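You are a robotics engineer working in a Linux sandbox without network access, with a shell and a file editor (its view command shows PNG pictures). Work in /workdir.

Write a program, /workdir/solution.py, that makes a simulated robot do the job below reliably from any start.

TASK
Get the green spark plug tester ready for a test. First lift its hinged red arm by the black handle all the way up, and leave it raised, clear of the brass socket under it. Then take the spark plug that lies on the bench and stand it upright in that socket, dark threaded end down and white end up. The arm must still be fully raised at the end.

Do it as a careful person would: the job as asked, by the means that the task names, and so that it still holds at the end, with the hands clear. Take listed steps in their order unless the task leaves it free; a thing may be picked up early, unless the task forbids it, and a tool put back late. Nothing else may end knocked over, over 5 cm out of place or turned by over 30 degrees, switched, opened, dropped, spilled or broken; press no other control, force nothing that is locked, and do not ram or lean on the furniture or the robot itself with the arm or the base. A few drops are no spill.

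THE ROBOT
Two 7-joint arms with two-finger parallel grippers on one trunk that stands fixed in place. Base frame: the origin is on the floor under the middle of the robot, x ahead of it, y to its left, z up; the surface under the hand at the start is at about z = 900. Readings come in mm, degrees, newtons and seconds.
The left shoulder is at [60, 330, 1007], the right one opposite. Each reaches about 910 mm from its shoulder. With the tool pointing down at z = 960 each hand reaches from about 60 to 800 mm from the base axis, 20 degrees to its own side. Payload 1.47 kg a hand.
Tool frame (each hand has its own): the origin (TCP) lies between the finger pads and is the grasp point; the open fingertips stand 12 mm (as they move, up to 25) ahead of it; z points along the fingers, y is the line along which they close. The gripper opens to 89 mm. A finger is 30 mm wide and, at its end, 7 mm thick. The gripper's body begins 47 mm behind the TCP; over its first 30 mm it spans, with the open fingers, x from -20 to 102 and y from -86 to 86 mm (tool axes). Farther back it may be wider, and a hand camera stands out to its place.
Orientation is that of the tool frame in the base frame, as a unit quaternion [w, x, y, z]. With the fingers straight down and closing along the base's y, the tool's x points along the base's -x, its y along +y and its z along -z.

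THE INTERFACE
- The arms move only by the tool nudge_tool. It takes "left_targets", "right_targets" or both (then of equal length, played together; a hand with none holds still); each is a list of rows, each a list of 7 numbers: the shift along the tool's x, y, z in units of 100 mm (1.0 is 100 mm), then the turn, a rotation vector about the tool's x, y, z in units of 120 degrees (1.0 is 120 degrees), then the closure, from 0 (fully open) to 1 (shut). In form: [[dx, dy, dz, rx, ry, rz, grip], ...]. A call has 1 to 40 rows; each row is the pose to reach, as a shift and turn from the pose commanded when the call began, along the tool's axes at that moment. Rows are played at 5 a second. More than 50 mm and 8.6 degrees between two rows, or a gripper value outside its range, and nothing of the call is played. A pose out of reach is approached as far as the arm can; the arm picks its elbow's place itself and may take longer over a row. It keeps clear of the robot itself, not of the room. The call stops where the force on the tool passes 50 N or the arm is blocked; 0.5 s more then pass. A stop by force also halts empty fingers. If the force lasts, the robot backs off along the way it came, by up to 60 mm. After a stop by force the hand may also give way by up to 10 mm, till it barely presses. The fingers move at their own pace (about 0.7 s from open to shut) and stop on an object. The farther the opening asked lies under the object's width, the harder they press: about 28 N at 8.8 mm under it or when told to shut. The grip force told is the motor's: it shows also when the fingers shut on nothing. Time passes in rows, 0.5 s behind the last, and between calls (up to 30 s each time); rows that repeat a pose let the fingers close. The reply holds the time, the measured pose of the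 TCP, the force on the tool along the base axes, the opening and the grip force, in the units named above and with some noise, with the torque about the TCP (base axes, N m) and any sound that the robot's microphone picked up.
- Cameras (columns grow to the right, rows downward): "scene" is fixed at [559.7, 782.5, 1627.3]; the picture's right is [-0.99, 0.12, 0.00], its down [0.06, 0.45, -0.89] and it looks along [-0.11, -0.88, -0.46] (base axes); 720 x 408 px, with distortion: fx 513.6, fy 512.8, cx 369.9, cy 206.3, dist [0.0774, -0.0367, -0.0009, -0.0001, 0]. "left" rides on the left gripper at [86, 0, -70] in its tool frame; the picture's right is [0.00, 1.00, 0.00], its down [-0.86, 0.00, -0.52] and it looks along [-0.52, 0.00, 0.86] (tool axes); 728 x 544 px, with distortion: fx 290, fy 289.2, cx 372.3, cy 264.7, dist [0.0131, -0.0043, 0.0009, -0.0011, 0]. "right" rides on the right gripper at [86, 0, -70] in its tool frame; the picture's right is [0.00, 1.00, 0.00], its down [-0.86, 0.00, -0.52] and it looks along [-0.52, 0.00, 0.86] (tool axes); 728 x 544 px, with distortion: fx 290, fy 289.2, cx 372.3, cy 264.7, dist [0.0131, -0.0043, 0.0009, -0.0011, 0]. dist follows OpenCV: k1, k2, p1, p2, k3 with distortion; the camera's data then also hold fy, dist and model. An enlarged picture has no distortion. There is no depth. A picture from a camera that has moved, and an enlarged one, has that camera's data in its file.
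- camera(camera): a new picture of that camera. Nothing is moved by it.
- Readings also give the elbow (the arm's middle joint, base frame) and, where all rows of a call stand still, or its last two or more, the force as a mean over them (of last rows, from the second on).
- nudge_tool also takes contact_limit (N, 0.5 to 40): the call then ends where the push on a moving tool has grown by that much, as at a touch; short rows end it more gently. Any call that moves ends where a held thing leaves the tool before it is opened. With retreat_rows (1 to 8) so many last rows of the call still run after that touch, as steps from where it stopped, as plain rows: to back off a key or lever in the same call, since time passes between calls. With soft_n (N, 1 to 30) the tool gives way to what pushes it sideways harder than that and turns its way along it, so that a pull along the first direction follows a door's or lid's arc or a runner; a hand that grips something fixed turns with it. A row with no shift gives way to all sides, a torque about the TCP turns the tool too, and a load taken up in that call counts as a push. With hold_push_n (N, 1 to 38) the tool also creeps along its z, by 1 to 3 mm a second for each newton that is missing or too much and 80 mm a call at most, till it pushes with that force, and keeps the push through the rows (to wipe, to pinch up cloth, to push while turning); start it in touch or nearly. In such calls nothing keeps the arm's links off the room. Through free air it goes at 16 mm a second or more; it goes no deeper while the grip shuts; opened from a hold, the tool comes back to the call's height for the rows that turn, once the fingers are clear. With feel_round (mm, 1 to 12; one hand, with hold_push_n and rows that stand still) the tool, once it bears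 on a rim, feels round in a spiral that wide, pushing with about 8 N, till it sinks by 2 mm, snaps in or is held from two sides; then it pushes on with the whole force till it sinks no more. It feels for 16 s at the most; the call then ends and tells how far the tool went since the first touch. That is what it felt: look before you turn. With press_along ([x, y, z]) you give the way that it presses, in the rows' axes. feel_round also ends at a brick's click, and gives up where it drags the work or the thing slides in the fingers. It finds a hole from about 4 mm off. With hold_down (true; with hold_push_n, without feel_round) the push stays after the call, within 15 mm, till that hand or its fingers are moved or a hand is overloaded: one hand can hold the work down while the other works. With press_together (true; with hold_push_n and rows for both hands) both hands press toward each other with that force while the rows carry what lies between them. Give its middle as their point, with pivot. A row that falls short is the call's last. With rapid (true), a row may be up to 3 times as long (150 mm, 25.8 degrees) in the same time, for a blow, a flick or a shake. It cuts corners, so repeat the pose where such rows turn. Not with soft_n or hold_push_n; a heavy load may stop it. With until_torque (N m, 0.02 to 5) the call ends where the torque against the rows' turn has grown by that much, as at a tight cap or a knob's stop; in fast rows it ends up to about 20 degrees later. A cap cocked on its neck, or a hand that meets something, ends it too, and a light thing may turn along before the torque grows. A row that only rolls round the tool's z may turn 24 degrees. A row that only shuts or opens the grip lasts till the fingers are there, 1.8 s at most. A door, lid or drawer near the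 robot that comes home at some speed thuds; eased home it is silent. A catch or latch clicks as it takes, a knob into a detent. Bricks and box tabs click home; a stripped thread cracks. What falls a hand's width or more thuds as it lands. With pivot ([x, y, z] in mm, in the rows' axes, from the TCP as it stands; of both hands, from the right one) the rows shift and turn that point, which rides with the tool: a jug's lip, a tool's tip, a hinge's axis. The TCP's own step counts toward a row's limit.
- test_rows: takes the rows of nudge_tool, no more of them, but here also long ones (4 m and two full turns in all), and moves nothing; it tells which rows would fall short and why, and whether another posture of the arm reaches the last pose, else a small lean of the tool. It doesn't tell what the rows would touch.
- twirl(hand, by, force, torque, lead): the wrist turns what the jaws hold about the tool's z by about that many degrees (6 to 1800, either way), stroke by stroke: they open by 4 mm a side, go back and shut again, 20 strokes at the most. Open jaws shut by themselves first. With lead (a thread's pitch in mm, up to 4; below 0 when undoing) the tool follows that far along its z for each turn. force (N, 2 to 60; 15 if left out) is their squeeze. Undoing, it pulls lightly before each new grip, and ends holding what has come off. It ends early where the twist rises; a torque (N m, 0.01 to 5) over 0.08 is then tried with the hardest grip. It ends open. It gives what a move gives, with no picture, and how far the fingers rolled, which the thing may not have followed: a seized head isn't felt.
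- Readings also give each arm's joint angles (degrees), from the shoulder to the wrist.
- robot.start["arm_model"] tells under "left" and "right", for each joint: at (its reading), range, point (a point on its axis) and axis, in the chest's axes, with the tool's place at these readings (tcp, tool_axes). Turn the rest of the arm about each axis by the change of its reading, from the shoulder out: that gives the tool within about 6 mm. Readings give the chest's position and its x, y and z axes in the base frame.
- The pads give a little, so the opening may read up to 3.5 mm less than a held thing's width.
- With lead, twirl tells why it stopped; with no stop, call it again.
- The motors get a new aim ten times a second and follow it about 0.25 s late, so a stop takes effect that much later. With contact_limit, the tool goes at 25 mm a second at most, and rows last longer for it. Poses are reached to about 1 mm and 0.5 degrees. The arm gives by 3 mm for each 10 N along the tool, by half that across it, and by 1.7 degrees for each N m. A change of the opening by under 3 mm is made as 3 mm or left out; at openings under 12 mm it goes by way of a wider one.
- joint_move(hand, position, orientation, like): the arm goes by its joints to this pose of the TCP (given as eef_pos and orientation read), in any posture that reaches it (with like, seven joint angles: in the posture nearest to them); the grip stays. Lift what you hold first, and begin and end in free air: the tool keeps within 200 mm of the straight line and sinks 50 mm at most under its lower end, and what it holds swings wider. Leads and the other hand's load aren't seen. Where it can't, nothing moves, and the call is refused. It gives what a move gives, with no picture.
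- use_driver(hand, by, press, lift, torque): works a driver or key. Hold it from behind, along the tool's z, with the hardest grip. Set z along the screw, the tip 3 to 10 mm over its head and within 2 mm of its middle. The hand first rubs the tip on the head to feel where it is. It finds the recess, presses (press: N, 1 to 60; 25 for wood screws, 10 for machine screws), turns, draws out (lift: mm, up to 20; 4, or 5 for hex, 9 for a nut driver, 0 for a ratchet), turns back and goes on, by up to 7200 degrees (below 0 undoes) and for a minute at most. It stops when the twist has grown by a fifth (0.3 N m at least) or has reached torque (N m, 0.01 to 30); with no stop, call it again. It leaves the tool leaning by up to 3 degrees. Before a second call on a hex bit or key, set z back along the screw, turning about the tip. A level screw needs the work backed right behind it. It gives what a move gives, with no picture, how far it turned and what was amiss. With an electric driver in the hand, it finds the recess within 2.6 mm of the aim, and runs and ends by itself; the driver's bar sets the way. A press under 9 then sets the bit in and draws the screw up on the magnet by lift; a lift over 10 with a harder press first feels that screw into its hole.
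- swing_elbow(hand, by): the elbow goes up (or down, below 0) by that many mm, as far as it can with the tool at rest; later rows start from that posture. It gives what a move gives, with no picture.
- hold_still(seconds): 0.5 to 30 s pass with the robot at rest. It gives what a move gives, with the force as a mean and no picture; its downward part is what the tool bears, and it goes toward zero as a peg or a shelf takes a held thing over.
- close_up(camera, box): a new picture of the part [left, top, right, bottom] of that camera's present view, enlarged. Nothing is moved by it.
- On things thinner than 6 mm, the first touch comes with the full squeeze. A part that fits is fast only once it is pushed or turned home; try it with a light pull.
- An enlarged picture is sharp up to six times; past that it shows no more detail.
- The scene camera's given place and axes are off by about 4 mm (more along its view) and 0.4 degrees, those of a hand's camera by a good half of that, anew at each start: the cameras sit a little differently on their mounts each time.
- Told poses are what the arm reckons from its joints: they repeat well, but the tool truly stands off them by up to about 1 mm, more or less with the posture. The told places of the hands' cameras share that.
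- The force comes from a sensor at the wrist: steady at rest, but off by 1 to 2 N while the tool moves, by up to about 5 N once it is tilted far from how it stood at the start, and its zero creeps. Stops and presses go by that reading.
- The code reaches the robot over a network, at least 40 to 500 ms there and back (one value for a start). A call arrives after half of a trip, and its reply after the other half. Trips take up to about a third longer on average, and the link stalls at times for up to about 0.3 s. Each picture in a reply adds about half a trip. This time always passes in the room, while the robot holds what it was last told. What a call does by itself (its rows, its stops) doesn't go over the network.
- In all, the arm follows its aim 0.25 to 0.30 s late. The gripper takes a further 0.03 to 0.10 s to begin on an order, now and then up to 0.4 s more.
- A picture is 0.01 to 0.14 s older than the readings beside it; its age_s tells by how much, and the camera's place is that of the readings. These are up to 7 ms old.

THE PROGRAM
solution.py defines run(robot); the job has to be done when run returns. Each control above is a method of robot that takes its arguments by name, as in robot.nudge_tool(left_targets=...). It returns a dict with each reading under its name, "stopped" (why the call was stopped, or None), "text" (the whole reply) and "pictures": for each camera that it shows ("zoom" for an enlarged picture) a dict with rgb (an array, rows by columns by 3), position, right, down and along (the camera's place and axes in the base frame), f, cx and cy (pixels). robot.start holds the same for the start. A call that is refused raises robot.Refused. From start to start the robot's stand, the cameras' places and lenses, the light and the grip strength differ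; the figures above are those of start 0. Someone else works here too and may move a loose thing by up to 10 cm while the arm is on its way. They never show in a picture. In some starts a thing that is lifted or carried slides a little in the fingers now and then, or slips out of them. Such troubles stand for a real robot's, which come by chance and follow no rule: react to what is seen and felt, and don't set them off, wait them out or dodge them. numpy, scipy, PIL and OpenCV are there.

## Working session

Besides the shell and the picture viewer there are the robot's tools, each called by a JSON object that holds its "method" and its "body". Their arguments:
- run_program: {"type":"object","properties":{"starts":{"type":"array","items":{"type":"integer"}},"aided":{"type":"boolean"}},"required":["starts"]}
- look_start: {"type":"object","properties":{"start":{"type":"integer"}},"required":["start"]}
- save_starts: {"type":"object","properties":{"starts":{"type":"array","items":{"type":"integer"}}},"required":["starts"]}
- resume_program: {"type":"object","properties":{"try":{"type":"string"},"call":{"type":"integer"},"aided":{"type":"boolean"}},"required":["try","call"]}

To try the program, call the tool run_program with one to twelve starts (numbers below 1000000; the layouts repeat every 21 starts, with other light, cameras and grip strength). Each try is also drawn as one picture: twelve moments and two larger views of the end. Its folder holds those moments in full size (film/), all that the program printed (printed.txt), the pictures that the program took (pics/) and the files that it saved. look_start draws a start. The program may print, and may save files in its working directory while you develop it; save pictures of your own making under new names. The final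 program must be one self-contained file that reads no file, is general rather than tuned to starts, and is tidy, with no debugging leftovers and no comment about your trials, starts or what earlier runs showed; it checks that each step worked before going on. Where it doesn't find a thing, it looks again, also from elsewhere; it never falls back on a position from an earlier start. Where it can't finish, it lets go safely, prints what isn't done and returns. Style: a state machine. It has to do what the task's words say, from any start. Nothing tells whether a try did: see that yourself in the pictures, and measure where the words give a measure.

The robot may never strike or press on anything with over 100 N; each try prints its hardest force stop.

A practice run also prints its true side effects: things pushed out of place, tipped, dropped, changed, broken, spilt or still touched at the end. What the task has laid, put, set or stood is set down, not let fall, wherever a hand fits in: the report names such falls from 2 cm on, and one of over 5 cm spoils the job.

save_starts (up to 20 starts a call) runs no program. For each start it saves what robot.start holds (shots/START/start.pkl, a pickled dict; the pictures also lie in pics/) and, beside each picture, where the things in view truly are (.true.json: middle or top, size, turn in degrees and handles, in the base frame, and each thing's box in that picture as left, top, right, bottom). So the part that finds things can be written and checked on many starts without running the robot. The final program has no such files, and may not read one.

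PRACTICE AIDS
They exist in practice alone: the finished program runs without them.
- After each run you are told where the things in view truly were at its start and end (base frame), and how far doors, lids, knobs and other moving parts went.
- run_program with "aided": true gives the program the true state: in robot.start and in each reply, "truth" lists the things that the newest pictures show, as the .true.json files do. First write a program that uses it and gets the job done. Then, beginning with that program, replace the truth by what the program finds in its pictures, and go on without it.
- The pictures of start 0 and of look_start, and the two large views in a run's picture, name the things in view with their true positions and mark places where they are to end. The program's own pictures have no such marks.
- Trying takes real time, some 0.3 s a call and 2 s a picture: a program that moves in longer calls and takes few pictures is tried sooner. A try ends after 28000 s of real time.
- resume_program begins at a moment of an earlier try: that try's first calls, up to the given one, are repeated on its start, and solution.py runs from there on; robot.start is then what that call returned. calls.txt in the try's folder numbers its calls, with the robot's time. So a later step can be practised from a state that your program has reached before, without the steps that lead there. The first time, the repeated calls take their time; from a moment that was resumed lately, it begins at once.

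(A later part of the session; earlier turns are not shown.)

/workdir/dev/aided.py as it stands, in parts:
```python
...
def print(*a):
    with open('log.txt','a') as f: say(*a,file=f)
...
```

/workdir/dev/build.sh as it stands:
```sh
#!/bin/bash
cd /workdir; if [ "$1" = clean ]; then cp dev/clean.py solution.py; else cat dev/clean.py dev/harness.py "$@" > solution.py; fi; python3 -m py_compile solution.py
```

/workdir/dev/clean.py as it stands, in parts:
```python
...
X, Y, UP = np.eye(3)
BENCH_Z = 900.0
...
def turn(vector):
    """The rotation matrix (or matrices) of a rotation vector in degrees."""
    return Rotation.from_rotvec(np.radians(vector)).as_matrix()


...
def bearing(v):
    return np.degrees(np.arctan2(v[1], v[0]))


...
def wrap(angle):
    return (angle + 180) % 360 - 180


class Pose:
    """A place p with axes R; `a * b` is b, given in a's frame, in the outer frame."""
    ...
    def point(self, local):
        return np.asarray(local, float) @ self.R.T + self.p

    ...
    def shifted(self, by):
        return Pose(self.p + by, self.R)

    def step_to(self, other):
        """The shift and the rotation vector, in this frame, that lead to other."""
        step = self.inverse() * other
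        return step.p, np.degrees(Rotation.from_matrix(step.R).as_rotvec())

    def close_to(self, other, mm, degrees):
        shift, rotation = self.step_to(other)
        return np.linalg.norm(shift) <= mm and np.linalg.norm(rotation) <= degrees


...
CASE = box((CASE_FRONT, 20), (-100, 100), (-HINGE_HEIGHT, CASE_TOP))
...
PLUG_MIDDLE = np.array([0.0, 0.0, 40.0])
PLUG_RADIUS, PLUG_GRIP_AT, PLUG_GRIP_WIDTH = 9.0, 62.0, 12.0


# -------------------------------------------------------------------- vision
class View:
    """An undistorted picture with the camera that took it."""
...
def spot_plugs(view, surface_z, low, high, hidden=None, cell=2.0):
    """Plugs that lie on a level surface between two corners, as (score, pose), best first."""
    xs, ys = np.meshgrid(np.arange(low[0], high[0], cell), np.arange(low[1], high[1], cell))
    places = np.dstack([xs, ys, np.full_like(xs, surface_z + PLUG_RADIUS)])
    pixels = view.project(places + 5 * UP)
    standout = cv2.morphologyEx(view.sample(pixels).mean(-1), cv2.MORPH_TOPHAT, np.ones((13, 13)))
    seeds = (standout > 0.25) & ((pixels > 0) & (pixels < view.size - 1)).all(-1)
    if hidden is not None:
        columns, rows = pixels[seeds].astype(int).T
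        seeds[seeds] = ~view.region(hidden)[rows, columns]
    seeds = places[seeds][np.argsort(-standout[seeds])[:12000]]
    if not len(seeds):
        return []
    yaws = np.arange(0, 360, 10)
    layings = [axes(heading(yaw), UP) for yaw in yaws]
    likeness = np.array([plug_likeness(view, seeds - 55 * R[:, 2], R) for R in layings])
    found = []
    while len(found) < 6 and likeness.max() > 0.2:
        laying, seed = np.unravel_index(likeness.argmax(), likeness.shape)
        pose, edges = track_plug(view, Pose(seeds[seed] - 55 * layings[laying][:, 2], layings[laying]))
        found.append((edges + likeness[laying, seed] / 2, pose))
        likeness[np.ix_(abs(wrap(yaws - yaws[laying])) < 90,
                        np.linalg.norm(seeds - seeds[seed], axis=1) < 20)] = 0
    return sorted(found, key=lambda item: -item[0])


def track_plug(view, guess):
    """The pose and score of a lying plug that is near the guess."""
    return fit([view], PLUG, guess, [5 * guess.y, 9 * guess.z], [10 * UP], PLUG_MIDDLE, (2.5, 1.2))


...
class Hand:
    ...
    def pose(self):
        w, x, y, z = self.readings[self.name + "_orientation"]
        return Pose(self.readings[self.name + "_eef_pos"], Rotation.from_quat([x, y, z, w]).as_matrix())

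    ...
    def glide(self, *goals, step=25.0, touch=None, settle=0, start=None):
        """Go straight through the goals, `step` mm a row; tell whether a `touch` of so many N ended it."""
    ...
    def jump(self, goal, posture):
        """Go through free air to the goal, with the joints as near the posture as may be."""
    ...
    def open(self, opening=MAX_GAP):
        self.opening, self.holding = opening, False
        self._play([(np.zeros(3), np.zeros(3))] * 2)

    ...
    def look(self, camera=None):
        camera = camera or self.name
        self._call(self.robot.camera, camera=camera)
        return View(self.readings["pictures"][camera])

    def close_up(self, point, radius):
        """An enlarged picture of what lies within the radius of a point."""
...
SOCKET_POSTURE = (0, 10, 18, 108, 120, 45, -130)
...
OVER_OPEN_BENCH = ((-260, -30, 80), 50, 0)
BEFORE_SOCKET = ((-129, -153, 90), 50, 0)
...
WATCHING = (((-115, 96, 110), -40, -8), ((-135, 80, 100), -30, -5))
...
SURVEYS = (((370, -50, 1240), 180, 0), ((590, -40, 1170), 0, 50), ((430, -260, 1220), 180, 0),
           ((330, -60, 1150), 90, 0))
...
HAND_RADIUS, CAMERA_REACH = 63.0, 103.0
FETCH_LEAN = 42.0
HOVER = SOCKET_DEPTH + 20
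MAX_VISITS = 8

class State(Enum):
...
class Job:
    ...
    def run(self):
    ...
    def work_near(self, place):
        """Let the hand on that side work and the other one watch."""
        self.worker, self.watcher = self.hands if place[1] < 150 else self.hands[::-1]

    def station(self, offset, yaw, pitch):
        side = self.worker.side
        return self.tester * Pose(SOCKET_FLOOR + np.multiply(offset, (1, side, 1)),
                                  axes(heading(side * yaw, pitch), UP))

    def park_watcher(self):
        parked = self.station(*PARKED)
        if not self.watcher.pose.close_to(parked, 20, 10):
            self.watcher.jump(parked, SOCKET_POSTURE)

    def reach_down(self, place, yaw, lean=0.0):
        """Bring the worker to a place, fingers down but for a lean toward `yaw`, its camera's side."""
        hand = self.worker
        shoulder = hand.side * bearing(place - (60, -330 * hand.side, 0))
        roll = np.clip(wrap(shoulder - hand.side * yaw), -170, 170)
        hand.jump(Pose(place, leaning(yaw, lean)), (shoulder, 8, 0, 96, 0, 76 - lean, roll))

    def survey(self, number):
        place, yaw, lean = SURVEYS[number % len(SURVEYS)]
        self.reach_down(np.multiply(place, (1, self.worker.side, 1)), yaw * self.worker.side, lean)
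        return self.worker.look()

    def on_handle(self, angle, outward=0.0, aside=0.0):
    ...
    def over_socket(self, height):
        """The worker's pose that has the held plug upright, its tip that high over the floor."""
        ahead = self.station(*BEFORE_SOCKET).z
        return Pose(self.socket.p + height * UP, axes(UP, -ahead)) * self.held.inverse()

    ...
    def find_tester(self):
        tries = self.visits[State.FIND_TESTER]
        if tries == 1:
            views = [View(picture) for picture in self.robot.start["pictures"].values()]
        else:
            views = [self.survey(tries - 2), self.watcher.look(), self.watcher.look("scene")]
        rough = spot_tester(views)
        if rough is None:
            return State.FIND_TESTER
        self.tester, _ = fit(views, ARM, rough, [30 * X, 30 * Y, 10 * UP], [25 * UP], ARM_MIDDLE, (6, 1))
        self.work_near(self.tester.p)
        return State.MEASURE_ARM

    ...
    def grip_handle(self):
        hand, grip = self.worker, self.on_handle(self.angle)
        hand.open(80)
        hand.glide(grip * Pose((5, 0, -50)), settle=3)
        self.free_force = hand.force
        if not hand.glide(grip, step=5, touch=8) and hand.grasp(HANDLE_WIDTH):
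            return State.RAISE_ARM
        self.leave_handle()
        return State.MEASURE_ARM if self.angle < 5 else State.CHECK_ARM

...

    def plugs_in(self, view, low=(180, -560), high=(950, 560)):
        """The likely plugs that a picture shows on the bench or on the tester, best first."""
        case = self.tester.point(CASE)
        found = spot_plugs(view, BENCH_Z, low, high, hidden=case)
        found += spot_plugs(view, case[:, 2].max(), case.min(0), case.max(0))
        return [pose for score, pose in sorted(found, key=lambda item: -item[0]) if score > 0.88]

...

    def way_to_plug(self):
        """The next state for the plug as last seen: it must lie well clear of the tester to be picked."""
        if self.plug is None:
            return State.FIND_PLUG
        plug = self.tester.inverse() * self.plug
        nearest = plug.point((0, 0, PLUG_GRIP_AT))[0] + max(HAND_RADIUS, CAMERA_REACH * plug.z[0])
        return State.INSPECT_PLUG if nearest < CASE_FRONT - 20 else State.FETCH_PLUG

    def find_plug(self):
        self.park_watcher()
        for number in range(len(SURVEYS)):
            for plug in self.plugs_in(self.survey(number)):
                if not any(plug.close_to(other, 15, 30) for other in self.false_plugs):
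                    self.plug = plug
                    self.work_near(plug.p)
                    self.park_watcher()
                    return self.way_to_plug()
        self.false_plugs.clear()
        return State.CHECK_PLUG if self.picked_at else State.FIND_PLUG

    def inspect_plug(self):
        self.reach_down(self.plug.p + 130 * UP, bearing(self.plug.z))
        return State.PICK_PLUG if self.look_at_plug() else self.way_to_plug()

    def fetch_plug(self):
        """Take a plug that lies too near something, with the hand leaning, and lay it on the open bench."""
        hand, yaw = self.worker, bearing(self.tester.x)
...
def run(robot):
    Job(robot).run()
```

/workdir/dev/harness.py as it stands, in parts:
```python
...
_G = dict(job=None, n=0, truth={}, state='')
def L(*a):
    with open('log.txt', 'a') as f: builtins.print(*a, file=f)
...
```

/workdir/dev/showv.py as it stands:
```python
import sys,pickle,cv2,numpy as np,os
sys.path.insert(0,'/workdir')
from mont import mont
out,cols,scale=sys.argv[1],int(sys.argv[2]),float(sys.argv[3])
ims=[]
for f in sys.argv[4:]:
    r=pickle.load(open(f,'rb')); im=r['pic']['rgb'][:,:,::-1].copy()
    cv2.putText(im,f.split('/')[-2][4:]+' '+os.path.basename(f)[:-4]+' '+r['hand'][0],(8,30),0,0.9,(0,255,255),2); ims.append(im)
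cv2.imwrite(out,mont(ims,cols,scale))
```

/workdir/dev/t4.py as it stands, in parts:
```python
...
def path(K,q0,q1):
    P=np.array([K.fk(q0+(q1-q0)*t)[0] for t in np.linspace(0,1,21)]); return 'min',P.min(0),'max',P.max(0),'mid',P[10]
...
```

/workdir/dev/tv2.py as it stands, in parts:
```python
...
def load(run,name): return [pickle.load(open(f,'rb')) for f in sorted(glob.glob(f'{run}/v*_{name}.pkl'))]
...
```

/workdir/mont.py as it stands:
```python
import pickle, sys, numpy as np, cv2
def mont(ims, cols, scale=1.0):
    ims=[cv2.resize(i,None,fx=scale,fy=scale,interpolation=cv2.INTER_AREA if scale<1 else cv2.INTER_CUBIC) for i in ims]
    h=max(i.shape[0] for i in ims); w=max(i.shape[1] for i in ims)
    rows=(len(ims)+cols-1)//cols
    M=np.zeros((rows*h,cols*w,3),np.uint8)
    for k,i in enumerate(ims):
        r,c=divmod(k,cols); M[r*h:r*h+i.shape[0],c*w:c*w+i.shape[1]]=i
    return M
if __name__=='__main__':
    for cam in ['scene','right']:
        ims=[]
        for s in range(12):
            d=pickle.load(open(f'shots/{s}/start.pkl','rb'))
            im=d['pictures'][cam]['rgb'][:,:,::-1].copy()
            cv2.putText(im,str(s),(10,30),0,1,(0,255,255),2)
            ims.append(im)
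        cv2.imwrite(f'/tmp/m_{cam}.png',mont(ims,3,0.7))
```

```bash
cd /workdir; cat > dev/tz.py <<'E'
import sys,pickle,glob,numpy as np
sys.path.insert(0,'/workdir/dev')
import clean as C
from multiprocessing import Pool
def one(f):
    c=pickle.load(open(f,'rb')); d=f.rsplit('/',1)[0]
    v=pickle.load(open(glob.glob(f"{d}/v{c['n']:02d}_*.pkl")[0],'rb'))
    view=C.View(v['pic']); P=C.Pose(c['p'],c['R']); m=P.point(C.PLUG_MIDDLE)
    t=np.array(c['true']['centre']); ty=c['true']['yaw']+90
    ist=np.linalg.norm(m-t)<15
    r=C.spot_plugs(view,m[2]-9,m-50,m+50)
    if not r: return (ist,c['state'],c['score'],0,0,0,0,0,f)
    s,Q=r[0]; e=C.track_plug(view,Q)[1]
    return (ist,c['state'],c['score'],s,e,C.wrap(C.bearing(P.z)-ty),C.wrap(C.bearing(Q.z)-ty),np.linalg.norm(Q.point(C.PLUG_MIDDLE)-t),f)
if __name__=='__main__':
    R=Pool(8).map(one,sorted(glob.glob('runs/015_*/c*.pkl')))
    pickle.dump(R,open('/tmp/tz.pkl','wb'))
    np.set_printoptions(precision=2,suppress=True,linewidth=220)
    for st in ('FIND_PLUG','INSPECT_PLUG'):
        for ist in (True,False):
            A=np.array([r[2:8] for r in R if r[0]==ist and r[1]==st])
            if not len(A): continue
            print(st,ist,len(A)); print(np.percentile(A,[0,5,50,95,100],axis=0))
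    print(sorted([(round(r[3],2),round(r[4],2),r[-1]) for r in R if r[0]])[:6])
    print(sorted([(round(r[3],2),round(r[4],2),r[-1]) for r in R if not r[0]])[-6:])
E
nproc; time python3 dev/tz.py
```

```text
2
FIND_PLUG True 48
[[   1.01    0.93    0.58 -179.82 -179.8     0.71]
 [   1.02    0.94    0.62   -8.06   -7.13    1.96]
 [   1.13    1.16    0.74    0.     -0.26    4.13]
 [   1.24    1.27    0.8     5.74    5.75    8.02]
 [   1.3     1.3     0.81  179.46  179.41   10.51]]
FIND_PLUG False 96
[[   0.51    0.      0.   -178.   -177.47    0.  ]
 [   0.56    0.      0.   -160.32 -148.6     0.  ]
 [   0.65    0.64    0.36    0.      0.    409.99]
 [   0.81    0.74    0.49  150.54  138.47  594.66]
 [   0.91    0.93    0.54  177.    167.73  735.13]]
INSPECT_PLUG True 50
[[   1.02    0.91    0.52 -174.36   -7.64    0.41]
 [   1.04    0.95    0.53   -5.94   -5.63    0.63]
 [   1.09    1.11    0.71    0.19   -0.18    2.55]
 [   1.18    1.18    0.75  179.49  179.7     5.49]
 [   1.19    1.21    0.78  179.73  179.81    5.86]]
[(np.float32(0.91), np.float32(0.52), 'runs/015_start2/c036.pkl'), (np.float32(0.93), np.float32(0.62), 'runs/015_start5/c025.pkl'), (np.float32(0.94), np.float32(0.62), 'runs/015_start2/c032.pkl'), (np.float32(0.94), np.float32(0.63), 'runs/015_start10/c039.pkl'), (np.float32(0.95), np.float32(0.53), 'runs/015_start10/c043.pkl'), (np.float32(0.95), np.float32(0.53), 'runs/015_start13/c022.pkl')]
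[(np.float32(0.74), np.float32(0.43), 'runs/015_start5/c005.pkl'), (np.float32(0.74), np.float32(0.47), 'runs/015_start2/c013.pkl'), (np.float32(0.75), np.float32(0.43), 'runs/015_start5/c019.pkl'), (np.float32(0.77), np.float32(0.43), 'runs/015_start5/c033.pkl'), (np.float32(0.92), np.float32(0.54), 'runs/015_start10/c005.pkl'), (np.float32(0.93), np.float32(0.52), 'runs/015_start10/c019.pkl')]
real	1m23.800s
user	2m30.346s
sys	0m2.373s
```

```bash
cd /workdir; python3 - <<'E'
import pickle,glob,numpy as np,subprocess
R=pickle.load(open('/tmp/tz.pkl','rb'))
fs=[]
for r in R:
    if r[0] and (abs(r[5])>15 or abs(r[6])>15):
        c=pickle.load(open(r[-1],'rb')); print(r[1],np.round(r[2:8],2),r[-1],c['true'])
def vf(f):
    d,n=f.rsplit('/',1); return glob.glob(f"{d}/v{int(n[1:4]):02d}_*.pkl")[0]
fs=[vf(r[-1]) for r in R if r[0] and (abs(r[5])>15 or abs(r[6])>15)][:3]
fs+=[vf(f) for f in ['runs/015_start10/c005.pkl','runs/015_start10/c019.pkl','runs/015_start2/c036.pkl','runs/015_start5/c025.pkl','runs/015_start10/c039.pkl','runs/015_start13/c022.pkl']]
subprocess.run(['python3','dev/showv.py','/tmp/a.png','3','0.55']+fs)
for r in R:
    if not r[0] and r[3]>0.9: print(r, pickle.load(open(r[-1],'rb'))['p'])
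E
```

```text
FIND_PLUG [   1.08    1.1     0.71 -179.82 -179.8     4.29] runs/015_start3/c025.pkl {'name': 'spark plug', 'centre': [430.0, -125.0, 909.0], 'size': [21.0, 18.0, 80.0], 'yaw': 2.0, 'tilt': 90, 'foot_top_z': [895.0, 923.0]}
INSPECT_PLUG [  1.1    1.08   0.66 179.69 179.63   3.06] runs/015_start3/c029.pkl {'name': 'spark plug', 'centre': [430.0, -125.0, 909.0], 'size': [21.0, 18.0, 80.0], 'yaw': 2.0, 'tilt': 90, 'foot_top_z': [895.0, 923.0]}
FIND_PLUG [   1.05    1.07    0.72 -179.71 -179.45    5.5 ] runs/015_start3/c032.pkl {'name': 'spark plug', 'centre': [430.0, -156.0, 909.0], 'size': [21.0, 18.0, 80.0], 'yaw': 2.0, 'tilt': 90, 'foot_top_z': [900.0, 918.0]}
INSPECT_PLUG [  1.11   1.09   0.68 179.73 179.81   3.31] runs/015_start3/c036.pkl {'name': 'spark plug', 'centre': [430.0, -156.0, 909.0], 'size': [21.0, 18.0, 80.0], 'yaw': 2.0, 'tilt': 90, 'foot_top_z': [900.0, 918.0]}
INSPECT_PLUG [  1.15   1.21   0.72 179.61 179.75   2.7 ] runs/015_start3/c039.pkl {'name': 'spark plug', 'centre': [468.0, -89.0, 909.0], 'size': [21.0, 18.0, 80.0], 'yaw': 3.0, 'tilt': 90, 'foot_top_z': [900.0, 918.0]}
INSPECT_PLUG [  1.09   1.08   0.69 179.35 179.52   2.95] runs/015_start3/c041.pkl {'name': 'spark plug', 'centre': [468.0, -89.0, 909.0], 'size': [21.0, 18.0, 80.0], 'yaw': 3.0, 'tilt': 90, 'foot_top_z': [900.0, 918.0]}
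FIND_PLUG [  1.19   1.22   0.74 179.46 179.41   4.05] runs/015_start3/c044.pkl {'name': 'spark plug', 'centre': [328.0, 32.0, 909.0], 'size': [21.0, 18.0, 80.0], 'yaw': -116.0, 'tilt': 90, 'foot_top_z': [900.0, 918.0]}
INSPECT_PLUG [   1.11    1.18    0.75 -174.36  179.76    2.51] runs/015_start3/c048.pkl {'name': 'spark plug', 'centre': [328.0, 32.0, 909.0], 'size': [21.0, 18.0, 80.0], 'yaw': -116.0, 'tilt': 90, 'foot_top_z': [900.0, 918.0]}
(np.False_, 'FIND_PLUG', np.float32(0.8798579), np.float32(0.9243081), np.float32(0.5411403), np.float64(0.7724942602798706), np.float64(3.252776722580734), np.float64(735.1337386164324), 'runs/015_start10/c005.pkl') [ 861.67599071 -566.14332831  909.        ]
(np.False_, 'FIND_PLUG', np.float32(0.909443), np.float32(0.92818546), np.float32(0.524202), np.float64(-64.64610111960903), np.float64(-62.235113707412935), np.float64(643.3341043714836), 'runs/015_start10/c019.pkl') [ 861.07550913 -565.39169861  909.        ]
```

View /tmp/a.png

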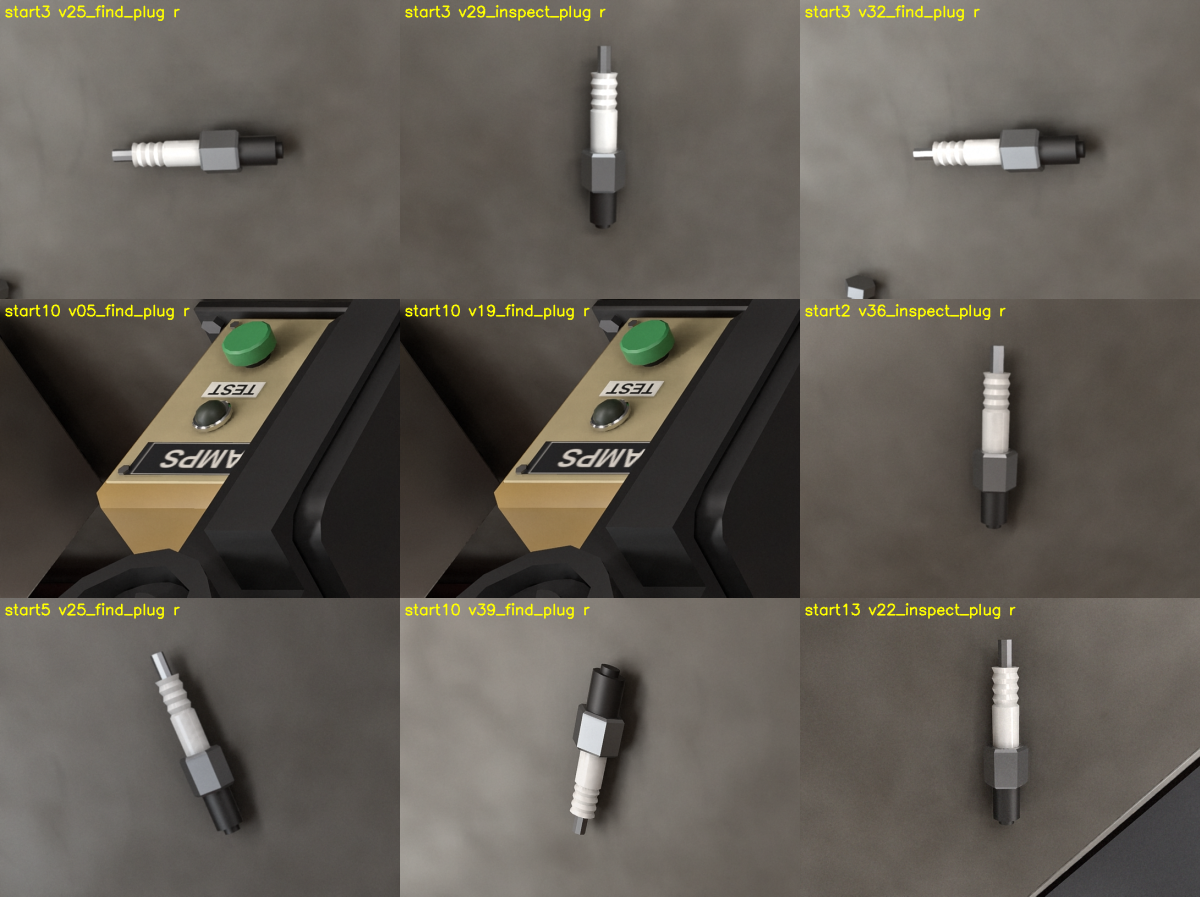

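```bash
cd /workdir; python3 - <<'E'
import pickle,glob,numpy as np
R=pickle.load(open('/tmp/tz.pkl','rb'))
rows=[]
for r in R:
    if r[1]!='FIND_PLUG': continue
    c=pickle.load(open(r[-1],'rb')); d=r[-1].rsplit('/',1)[0]
    v=pickle.load(open(glob.glob(f"{d}/v{c['n']:02d}_*.pkl")[0],'rb'))
    rows.append((r[0],np.linalg.norm(c['p']-np.array(v['pic']['position'])),r[2],r[3],*c['p']))
A=np.array(rows,float); np.set_printoptions(precision=2,suppress=True,linewidth=200)
F=A[A[:,0]==0]
for lim in (550,600,650,700,800,1000):
    G=F[F[:,1]<lim]; print(lim,len(G),G[:,2].max(),G[:,3].max())
print(A[A[:,0]==1][:,1].max())
print(F[np.argsort(-F[:,2])[:10]])
E
```

```text
550 15 0.7081248760223389 0.6610722541809082
600 24 0.7291456460952759 0.6733812689781189
650 33 0.7291456460952759 0.6790950894355774
700 58 0.7291456460952759 0.7410829067230225
800 87 0.8614078760147095 0.7658512592315674
1000 96 0.9094430208206177 0.9281854629516602
507.65063307860237
[[   0.    871.79    0.91    0.93  861.08 -565.39  909.  ]
 [   0.    872.76    0.88    0.92  861.68 -566.14  909.  ]
 [   0.    743.29    0.86    0.77  786.35 -422.98  909.  ]
 [   0.    742.66    0.84    0.75  785.63 -422.07  909.  ]
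 [   0.    743.57    0.84    0.73  785.92 -423.97  909.  ]
 [   0.    743.96    0.81    0.74  788.51 -421.97  909.  ]
 [   0.    738.73    0.8     0.71  783.76 -415.55  909.  ]
 [   0.    732.84    0.8     0.71  776.8  -414.19  909.  ]
 [   0.    733.9     0.78    0.72  777.72 -415.2   909.  ]
 [   0.    723.87    0.77    0.54  942.58   59.93 1030.96]]
```

```bash
cd /workdir; python3 - <<'E'
s=open('dev/clean.py').read()
def rep(a,b):
    global s
    assert s.count(a)==1,(s.count(a),a)
    s=s.replace(a,b)
rep("""    seeds = (standout > 0.25) & ((pixels > 0) & (pixels < view.size - 1)).all(-1)
""","""    seeds = (standout > 0.25) & ((pixels > 0) & (pixels < view.size - 1)).all(-1)
    seeds &= np.linalg.norm(places - view.camera.p, axis=-1) < PLUG_SIGHT_RANGE
""")
rep("""PLUG_RADIUS, PLUG_GRIP_AT, PLUG_GRIP_WIDTH = 9.0, 62.0, 12.0
""","""PLUG_RADIUS, PLUG_GRIP_AT, PLUG_GRIP_WIDTH = 9.0, 62.0, 12.0
PLUG_SIGHT_RANGE = 620.0
""")
rep("""        self.reach_down(np.multiply(place, (1, self.worker.side, 1)), yaw * self.worker.side, lean)
        return self.worker.look()
""","""        self.reach_down(np.multiply(place, (1, self.worker.side, 1)), yaw * self.worker.side, lean)
""")
rep("""            views = [self.survey(tries - 2), self.watcher.look(), self.watcher.look("scene")]
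""","""            self.survey(tries - 2)
            views = [self.worker.look(), self.watcher.look(), self.watcher.look("scene")]
""")
a=s.index("    def plugs_in(self"); b=s.index("    def way_to_plug(self")
s=s[:a]+'''    def sight_plug(self, low=(180, -560), high=(950, 560)):
        """The plug as the worker sees it lie on the bench or the tester, also when enlarged, or None."""
        view, case = self.worker.look(), self.tester.point(CASE)
        found = spot_plugs(view, BENCH_Z, low, high, hidden=case)
        found += spot_plugs(view, case[:, 2].max(), case.min(0), case.max(0))
        for score, rough in sorted(found, key=lambda item: -item[0])[:3]:
            if score < 0.7 or any(rough.close_to(other, 15, 30) for other in self.false_plugs):
                continue
            middle = rough.point(PLUG_MIDDLE)
            enlarged = self.worker.close_up(middle, 70)
            closer = spot_plugs(enlarged, middle[2] - PLUG_RADIUS, middle - 50, middle + 50)
            if closer and closer[0][0] > 0.8:
                return closer[0][1]
        return None

    def look_at_plug(self):
        """Find the plug anew from where the worker is; tell whether it lies as it was thought to."""
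        expected, middle = self.plug, self.plug.point(PLUG_MIDDLE)
        self.plug = self.sight_plug(middle - 160, middle + 160)
        if self.plug is None:
            self.false_plugs.append(expected)
            return False
        return self.plug.close_to(expected, 25, 20)

'''+s[b:]
a=s.index("    def find_plug(self"); b=s.index("    def inspect_plug(self")
s=s[:a]+'''    def find_plug(self):
        self.park_watcher()
        for _ in self.hands:
            for number in range(len(SURVEYS)):
                self.survey(number)
                if self.worker.opening < WIDE_OPEN:
                    self.worker.open()
                self.plug = self.sight_plug()
                if self.plug:
                    self.work_near(self.plug.p)
                    self.park_watcher()
                    return self.way_to_plug()
            self.worker, self.watcher = self.watcher, self.worker
            self.park_watcher()
        self.false_plugs.clear()
        return State.CHECK_PLUG if self.picked_at else State.FIND_PLUG

'''+s[b:]
s=s.replace("open(80)","open(WIDE_OPEN)")
rep("FETCH_LEAN = 42.0\n","FETCH_LEAN = 42.0\nWIDE_OPEN = 80.0\n")
open('dev/clean.py','w').write(s)
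E
cat > dev/drop.py <<'E'

# Practice only: open the fingers somewhere on the way to the socket, then let the program go on by itself.
def hook(job):
    rng = np.random.default_rng(int(job.robot.start['pictures']['scene']['f'] * 10) + SEED)
    todo = list(rng.permutation(FRACTIONS))[:COUNT]
    carry0 = job.carry_plug
    def carry():
        if not todo: return carry0()
        k = todo.pop(0) + rng.uniform(-.1, .1); hand = job.worker; L('STRESS', k); _G['seq'].append(f'[{k:.1f}]')
        job.visits.clear()
        hand.glide(hand.pose.shifted(100 * UP), step=20)
        while hand.wrist_roll > 20:
            hand.glide(hand.pose * Pose(R=turn(-60 * hand.side * UP)))
        hand.jump(job.station(*OVER_OPEN_BENCH), SOCKET_POSTURE)
        job.watcher.glide(job.station(*WATCHING[0]))
        hover = job.over_socket(HOVER)
        path = [job.station(*OVER_OPEN_BENCH), job.station(*BEFORE_SOCKET), hover * Pose(-80 * UP), hover, job.over_socket(HOVER - 12)]
        k = float(np.clip(k, 0, 3.999)); i = int(k); sh, ro = path[i].step_to(path[i + 1])
        hand.glide(*path[:i + 1], path[i] * Pose(sh * (k - i), turn(ro * (k - i))))
        hand.open(30); hand.open(0)
        raise Slipped
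    job.carry_plug = carry
SEED = 0
COUNT = 4
FRACTIONS = [0.3, 0.6, 0.9, 1.3, 1.8, 2.2, 2.5, 2.8, 3.1, 3.8]
E
dev/build.sh dev/drop.py
```

```text
(no output)
```

{"method": "run_program", "body": {"starts": [0,1,2,4,8,9], "aided": true}}

```text
start 0: the program ran to its end; ended at 562 s after 258 calls; force stops 0; side effects: none; picture: runs/016_start0/film.png
truly, at the start (base frame, mm): plug lead arm middle [742.0, 0.0, 1108.0], turned to -0.0 degrees (shut 0.0, open 95.0); spark plug middle [350.0, 40.0, 909.0], turned 0.0 degrees; plug tester socket top [720.0, 0.0, 1020.0], turned -90.0 degrees
truly, at the end (base frame, mm): plug lead arm middle [815.0, 0.0, 1177.0], turned to 95.0 degrees (shut 0.0, open 95.0); spark plug middle [695.0, -26.0, 1060.0], turned 19.0 degrees; plug tester socket top [720.0, 0.0, 1020.0], turned -90.0 degrees; steel parts tray middle [550.0, 320.0, 910.0], turned -90.0 degrees; bolt middle [516.0, -241.0, 906.0], turned -16.0 degrees; tail bulb middle [550.0, -200.0, 925.0], turned 0.0 degrees; amber bulb middle [550.0, -310.0, 925.0], turned 0.0 degrees; plug blast button middle [647.0, 70.0, 945.0], slid to -0.0 (shut 0.0, open 5.0); tank sealer tin middle [823.0, 316.0, 1500.0], turned -83.0 degrees; carburettor middle [533.0, 581.0, 941.0], turned -91.0 degrees; gearwheel middle [409.0, 556.0, 914.0], turned 107.0 degrees; bolt middle [537.0, -379.0, 906.0], turned -40.0 degrees
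truly, parts that move: plug lead arm turns from 0 (shut) to 95 (open) degrees: -0 at the start, -0 to 95 on the way, 95 at the end; plug blast button slides from 0 (shut) to 5 (open) mm: -0 at the start, -0 to -0 on the way, -0 at the end; spark test button slides from 0 (shut) to 5 (open) mm: -0 at the start, -0 to -0 on the way, -0 at the end; bulb tester dial turns from 0 (shut) to 120 (open) degrees: 0 at the start, 0 to 0 on the way, 0 at the end; bulb test button slides from 0 (shut) to 5 (open) mm: -0 at the start, -0 to -0 on the way, -0 at the end
CARRY_PLUG: slipped 
Not done: the spark plug isn't known to stand in the socket.
find_tester measure_arm grip_handle raise_arm check_arm find inspect pick [2.6] recover check find check find check find inspect find check find check find check find check find inspect give_up 562

start 1: the program ran to its end; ended at 126 s after 67 calls; force stops 0; side effects: none; picture: runs/016_start1/film.png
truly, at the start (base frame, mm): plug lead arm middle [792.0, 0.0, 1108.0], turned to -0.0 degrees (shut 0.0, open 95.0); spark plug middle [400.0, 40.0, 909.0], turned 0.0 degrees; plug tester socket top [770.0, 0.0, 1020.0], turned -90.0 degrees
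truly, at the end (base frame, mm): plug lead arm middle [865.0, 0.0, 1177.0], turned to 95.0 degrees (shut 0.0, open 95.0); spark plug middle [771.0, -1.0, 1060.0], turned 5.0 degrees; plug tester socket top [770.0, 0.0, 1020.0], turned -90.0 degrees; spark test button middle [697.0, -70.0, 945.0], slid to -0.0 (shut 0.0, open 5.0); tail bulb middle [600.0, -200.0, 925.0], turned 0.0 degrees; bulb tester dial middle [706.0, -310.0, 955.0], turned to 0.0 degrees (shut 0.0, open 120.0); plug blast button middle [697.0, 70.0, 945.0], slid to -0.0 (shut 0.0, open 5.0); bolt middle [566.0, -241.0, 906.0], turned -16.0 degrees; amber bulb middle [600.0, -310.0, 925.0], turned 0.0 degrees; bulb test button middle [707.0, -410.0, 945.0], slid to -0.0 (shut 0.0, open 5.0); bolt middle [587.0, -379.0, 906.0], turned -40.0 degrees; spanner middle [1023.0, -150.0, 1207.0], turned 180.0 degrees; steel parts tray middle [600.0, 320.0, 910.0], turned -90.0 degrees; spanner middle [1023.0, -293.0, 1207.0], turned 180.0 degrees; tank sealer tin middle [873.0, 316.0, 1500.0], turned -83.0 degrees; gummed carburettor middle [590.0, -500.0, 941.0], turned 90.0 degrees
truly, parts that move: plug lead arm turns from 0 (shut) to 95 (open) degrees: -0 at the start, -0 to 95 on the way, 95 at the end; plug blast button slides from 0 (shut) to 5 (open) mm: -0 at the start, -0 to -0 on the way, -0 at the end; spark test button slides from 0 (shut) to 5 (open) mm: -0 at the start, -0 to -0 on the way, -0 at the end; bulb tester dial turns from 0 (shut) to 120 (open) degrees: 0 at the start, 0 to 0 on the way, 0 at the end; bulb test button slides from 0 (shut) to 5 (open) mm: -0 at the start, -0 to -0 on the way, -0 at the end
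CARRY_PLUG: slipped 
Done: the arm is fully raised and the spark plug stands in the socket.
find_tester measure_arm grip_handle raise_arm check_arm find inspect pick [3.8] recover check retake align seat check check_arm 126

start 2: the program ran to its end; ended at 104 s after 50 calls; force stops 0; side effects: none; picture: runs/016_start2/film.png
truly, at the start (base frame, mm): plug lead arm middle [792.0, -50.0, 1108.0], turned to -0.0 degrees (shut 0.0, open 95.0); spark plug middle [400.0, -10.0, 909.0], turned 0.0 degrees; plug tester socket top [770.0, -50.0, 1020.0], turned -90.0 degrees; ball bearing middle [369.0, 507.0, 907.0], turned 147.0 degrees; gearwheel middle [459.0, 506.0, 914.0], turned 107.0 degrees; steel parts tray middle [600.0, 270.0, 910.0], turned -90.0 degrees; carburettor middle [583.0, 531.0, 941.0], turned -91.0 degrees
truly, at the end (base frame, mm): plug lead arm middle [865.0, -50.0, 1177.0], turned to 95.0 degrees (shut 0.0, open 95.0); spark plug middle [770.0, -52.0, 1060.0], turned 30.0 degrees; plug tester socket top [770.0, -50.0, 1020.0], turned -90.0 degrees; spark test button middle [697.0, -120.0, 945.0], slid to -0.0 (shut 0.0, open 5.0); tail bulb middle [600.0, -250.0, 925.0], turned 0.0 degrees; bulb tester dial middle [706.0, -360.0, 955.0], turned to 0.0 degrees (shut 0.0, open 120.0); plug blast button middle [697.0, 20.0, 945.0], slid to -0.0 (shut 0.0, open 5.0); bolt middle [566.0, -291.0, 906.0], turned -16.0 degrees; spanner middle [1023.0, -200.0, 1207.0], turned 180.0 degrees; steel parts tray middle [600.0, 270.0, 910.0], turned -90.0 degrees; spanner middle [1023.0, -343.0, 1207.0], turned 180.0 degrees; tank sealer tin middle [873.0, 266.0, 1500.0], turned -83.0 degrees; carburettor middle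 [583.0, 531.0, 941.0], turned -91.0 degrees; gearwheel middle [459.0, 506.0, 914.0], turned 107.0 degrees
truly, parts that move: plug lead arm turns from 0 (shut) to 95 (open) degrees: -0 at the start, -0 to 95 on the way, 95 at the end; plug blast button slides from 0 (shut) to 5 (open) mm: -0 at the start, -0 to -0 on the way, -0 at the end; spark test button slides from 0 (shut) to 5 (open) mm: -0 at the start, -0 to -0 on the way, -0 at the end; bulb tester dial turns from 0 (shut) to 120 (open) degrees: 0 at the start, 0 to 0 on the way, 0 at the end
CARRY_PLUG: slipped 
Done: the arm is fully raised and the spark plug stands in the socket.
find_tester measure_arm grip_handle raise_arm check_arm find inspect pick [3.8] recover check check_arm 104

start 4: the program ran to its end; ended at 107 s after 50 calls; force stops 0; side effects: none; picture: runs/016_start4/film.png
truly, at the start (base frame, mm): plug lead arm middle [792.0, 0.0, 1108.0], turned to -0.0 degrees (shut 0.0, open 95.0); spark plug middle [400.0, 40.0, 909.0], turned 0.0 degrees; plug tester socket top [770.0, 0.0, 1020.0], turned -90.0 degrees
truly, at the end (base frame, mm): plug lead arm middle [865.0, 0.0, 1177.0], turned to 95.0 degrees (shut 0.0, open 95.0); spark plug middle [770.0, 1.0, 1060.0], turned 20.0 degrees; plug tester socket top [770.0, 0.0, 1020.0], turned -90.0 degrees; spark test button middle [697.0, -70.0, 945.0], slid to -0.0 (shut 0.0, open 5.0); tail bulb middle [600.0, -200.0, 925.0], turned 0.0 degrees; plug blast button middle [697.0, 70.0, 945.0], slid to -0.0 (shut 0.0, open 5.0); bulb tester dial middle [706.0, -310.0, 955.0], turned to 0.0 degrees (shut 0.0, open 120.0); bolt middle [566.0, -241.0, 906.0], turned -16.0 degrees; amber bulb middle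 [600.0, -310.0, 925.0], turned 0.0 degrees; bulb test button middle [707.0, -410.0, 945.0], slid to -0.0 (shut 0.0, open 5.0); bolt middle [587.0, -379.0, 906.0], turned -40.0 degrees; spanner middle [1023.0, -150.0, 1207.0], turned 180.0 degrees; steel parts tray middle [600.0, 320.0, 910.0], turned -90.0 degrees; spanner middle [1023.0, -293.0, 1207.0], turned 180.0 degrees; carburettor middle [583.0, 581.0, 941.0], turned -91.0 degrees; tank sealer tin middle [873.0, 316.0, 1500.0], turned -83.0 degrees
truly, parts that move: plug lead arm turns from 0 (shut) to 95 (open) degrees: -0 at the start, -0 to 95 on the way, 95 at the end; plug blast button slides from 0 (shut) to 5 (open) mm: -0 at the start, -0 to -0 on the way, -0 at the end; spark test button slides from 0 (shut) to 5 (open) mm: -0 at the start, -0 to -0 on the way, -0 at the end; bulb tester dial turns from 0 (shut) to 120 (open) degrees: 0 at the start, 0 to 0 on the way, 0 at the end; bulb test button slides from 0 (shut) to 5 (open) mm: -0 at the start, -0 to -0 on the way, -0 at the end
CARRY_PLUG: slipped 
Done: the arm is fully raised and the spark plug stands in the socket.
find_tester measure_arm grip_handle raise_arm check_arm find inspect pick [3.8] recover check check_arm 107

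start 8: the program ran to its end; ended at 201 s after 90 calls; force stops 0; side effects: none; picture: runs/016_start8/film.png
truly, at the start (base frame, mm): plug lead arm middle [792.0, -50.0, 1108.0], turned to -0.0 degrees (shut 0.0, open 95.0); spark plug middle [400.0, -10.0, 909.0], turned 0.0 degrees; plug tester socket top [770.0, -50.0, 1020.0], turned -90.0 degrees
truly, at the end (base frame, mm): plug lead arm middle [865.0, -50.0, 1177.0], turned to 95.0 degrees (shut 0.0, open 95.0); spark plug middle [768.0, -49.0, 1060.0], turned -50.0 degrees; plug tester socket top [770.0, -50.0, 1020.0], turned -90.0 degrees; spark test button middle [697.0, -120.0, 945.0], slid to -0.0 (shut 0.0, open 5.0); tail bulb middle [600.0, -250.0, 925.0], turned 0.0 degrees; plug blast button middle [697.0, 20.0, 945.0], slid to -0.0 (shut 0.0, open 5.0); bulb tester dial middle [706.0, -360.0, 955.0], turned to 0.0 degrees (shut 0.0, open 120.0); bolt middle [566.0, -291.0, 906.0], turned -16.0 degrees; amber bulb middle [600.0, -360.0, 925.0], turned 0.0 degrees; bulb test button middle [707.0, -460.0, 945.0], slid to -0.0 (shut 0.0, open 5.0); bolt middle [587.0, -429.0, 906.0], turned -40.0 degrees; spanner middle [1023.0, -200.0, 1207.0], turned 180.0 degrees; steel parts tray middle [600.0, 270.0, 910.0], turned -90.0 degrees; spanner middle [1023.0, -343.0, 1207.0], turned 180.0 degrees; carburettor middle [583.0, 531.0, 941.0], turned -91.0 degrees; tank sealer tin middle [873.0, 266.0, 1500.0], turned -83.0 degrees
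truly, parts that move: plug lead arm turns from 0 (shut) to 95 (open) degrees: -0 at the start, -0 to 95 on the way, 95 at the end; plug blast button slides from 0 (shut) to 5 (open) mm: -0 at the start, -0 to -0 on the way, -0 at the end; spark test button slides from 0 (shut) to 5 (open) mm: -0 at the start, -0 to -0 on the way, -0 at the end; bulb tester dial turns from 0 (shut) to 120 (open) degrees: 0 at the start, 0 to 0 on the way, 0 at the end; bulb test button slides from 0 (shut) to 5 (open) mm: -0 at the start, -0 to -0 on the way, -0 at the end
CARRY_PLUG: slipped 
CARRY_PLUG: slipped 
Done: the arm is fully raised and the spark plug stands in the socket.
find_tester measure_arm grip_handle raise_arm check_arm find inspect pick [0.7] recover find fetch find inspect pick [3.1] recover check check_arm 200

start 9: the program ran to its end; ended at 266 s after 145 calls; force stops 0; side effects: none; picture: runs/016_start9/film.png
truly, at the start (base frame, mm): plug lead arm middle [742.0, 0.0, 1108.0], turned to -0.0 degrees (shut 0.0, open 95.0); spark plug middle [350.0, 40.0, 909.0], turned 0.0 degrees; plug tester socket top [720.0, 0.0, 1020.0], turned -90.0 degrees
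truly, at the end (base frame, mm): plug lead arm middle [815.0, 0.0, 1177.0], turned to 95.0 degrees (shut 0.0, open 95.0); spark plug middle [719.0, 1.0, 1060.0], turned -150.0 degrees; plug tester socket top [720.0, 0.0, 1020.0], turned -90.0 degrees; spark test button middle [647.0, -70.0, 945.0], slid to -0.0 (shut 0.0, open 5.0); tail bulb middle [550.0, -200.0, 925.0], turned 0.0 degrees; plug blast button middle [647.0, 70.0, 945.0], slid to -0.0 (shut 0.0, open 5.0); bulb tester dial middle [656.0, -310.0, 955.0], turned to 0.0 degrees (shut 0.0, open 120.0); bolt middle [516.0, -241.0, 906.0], turned -16.0 degrees; amber bulb middle [550.0, -310.0, 925.0], turned 0.0 degrees; bulb test button middle [657.0, -410.0, 945.0], slid to -0.0 (shut 0.0, open 5.0); bolt middle [537.0, -379.0, 906.0], turned -40.0 degrees; spanner middle [973.0, -150.0, 1207.0], turned 180.0 degrees; steel parts tray middle [550.0, 320.0, 910.0], turned -90.0 degrees; spanner middle [973.0, -293.0, 1207.0], turned 180.0 degrees; tank sealer tin middle [823.0, 316.0, 1500.0], turned -83.0 degrees; carburettor middle [533.0, 581.0, 941.0], turned -91.0 degrees
truly, parts that move: plug lead arm turns from 0 (shut) to 95 (open) degrees: -0 at the start, -0 to 95 on the way, 95 at the end; plug blast button slides from 0 (shut) to 5 (open) mm: -0 at the start, -0 to -0 on the way, -0 at the end; spark test button slides from 0 (shut) to 5 (open) mm: -0 at the start, -0 to -0 on the way, -0 at the end; bulb tester dial turns from 0 (shut) to 120 (open) degrees: 0 at the start, 0 to 0 on the way, 0 at the end; bulb test button slides from 0 (shut) to 5 (open) mm: -0 at the start, -0 to -0 on the way, -0 at the end
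CARRY_PLUG: slipped 
CARRY_PLUG: slipped 
CARRY_PLUG: slipped 
CARRY_PLUG: slipped 
Done: the arm is fully raised and the spark plug stands in the socket.
find_tester measure_arm grip_handle raise_arm check_arm find inspect pick [3.8] recover find inspect pick [0.6] recover find fetch find inspect pick [1.3] recover find inspect pick [0.4] recover find inspect pick carry align seat check check_arm 266
```

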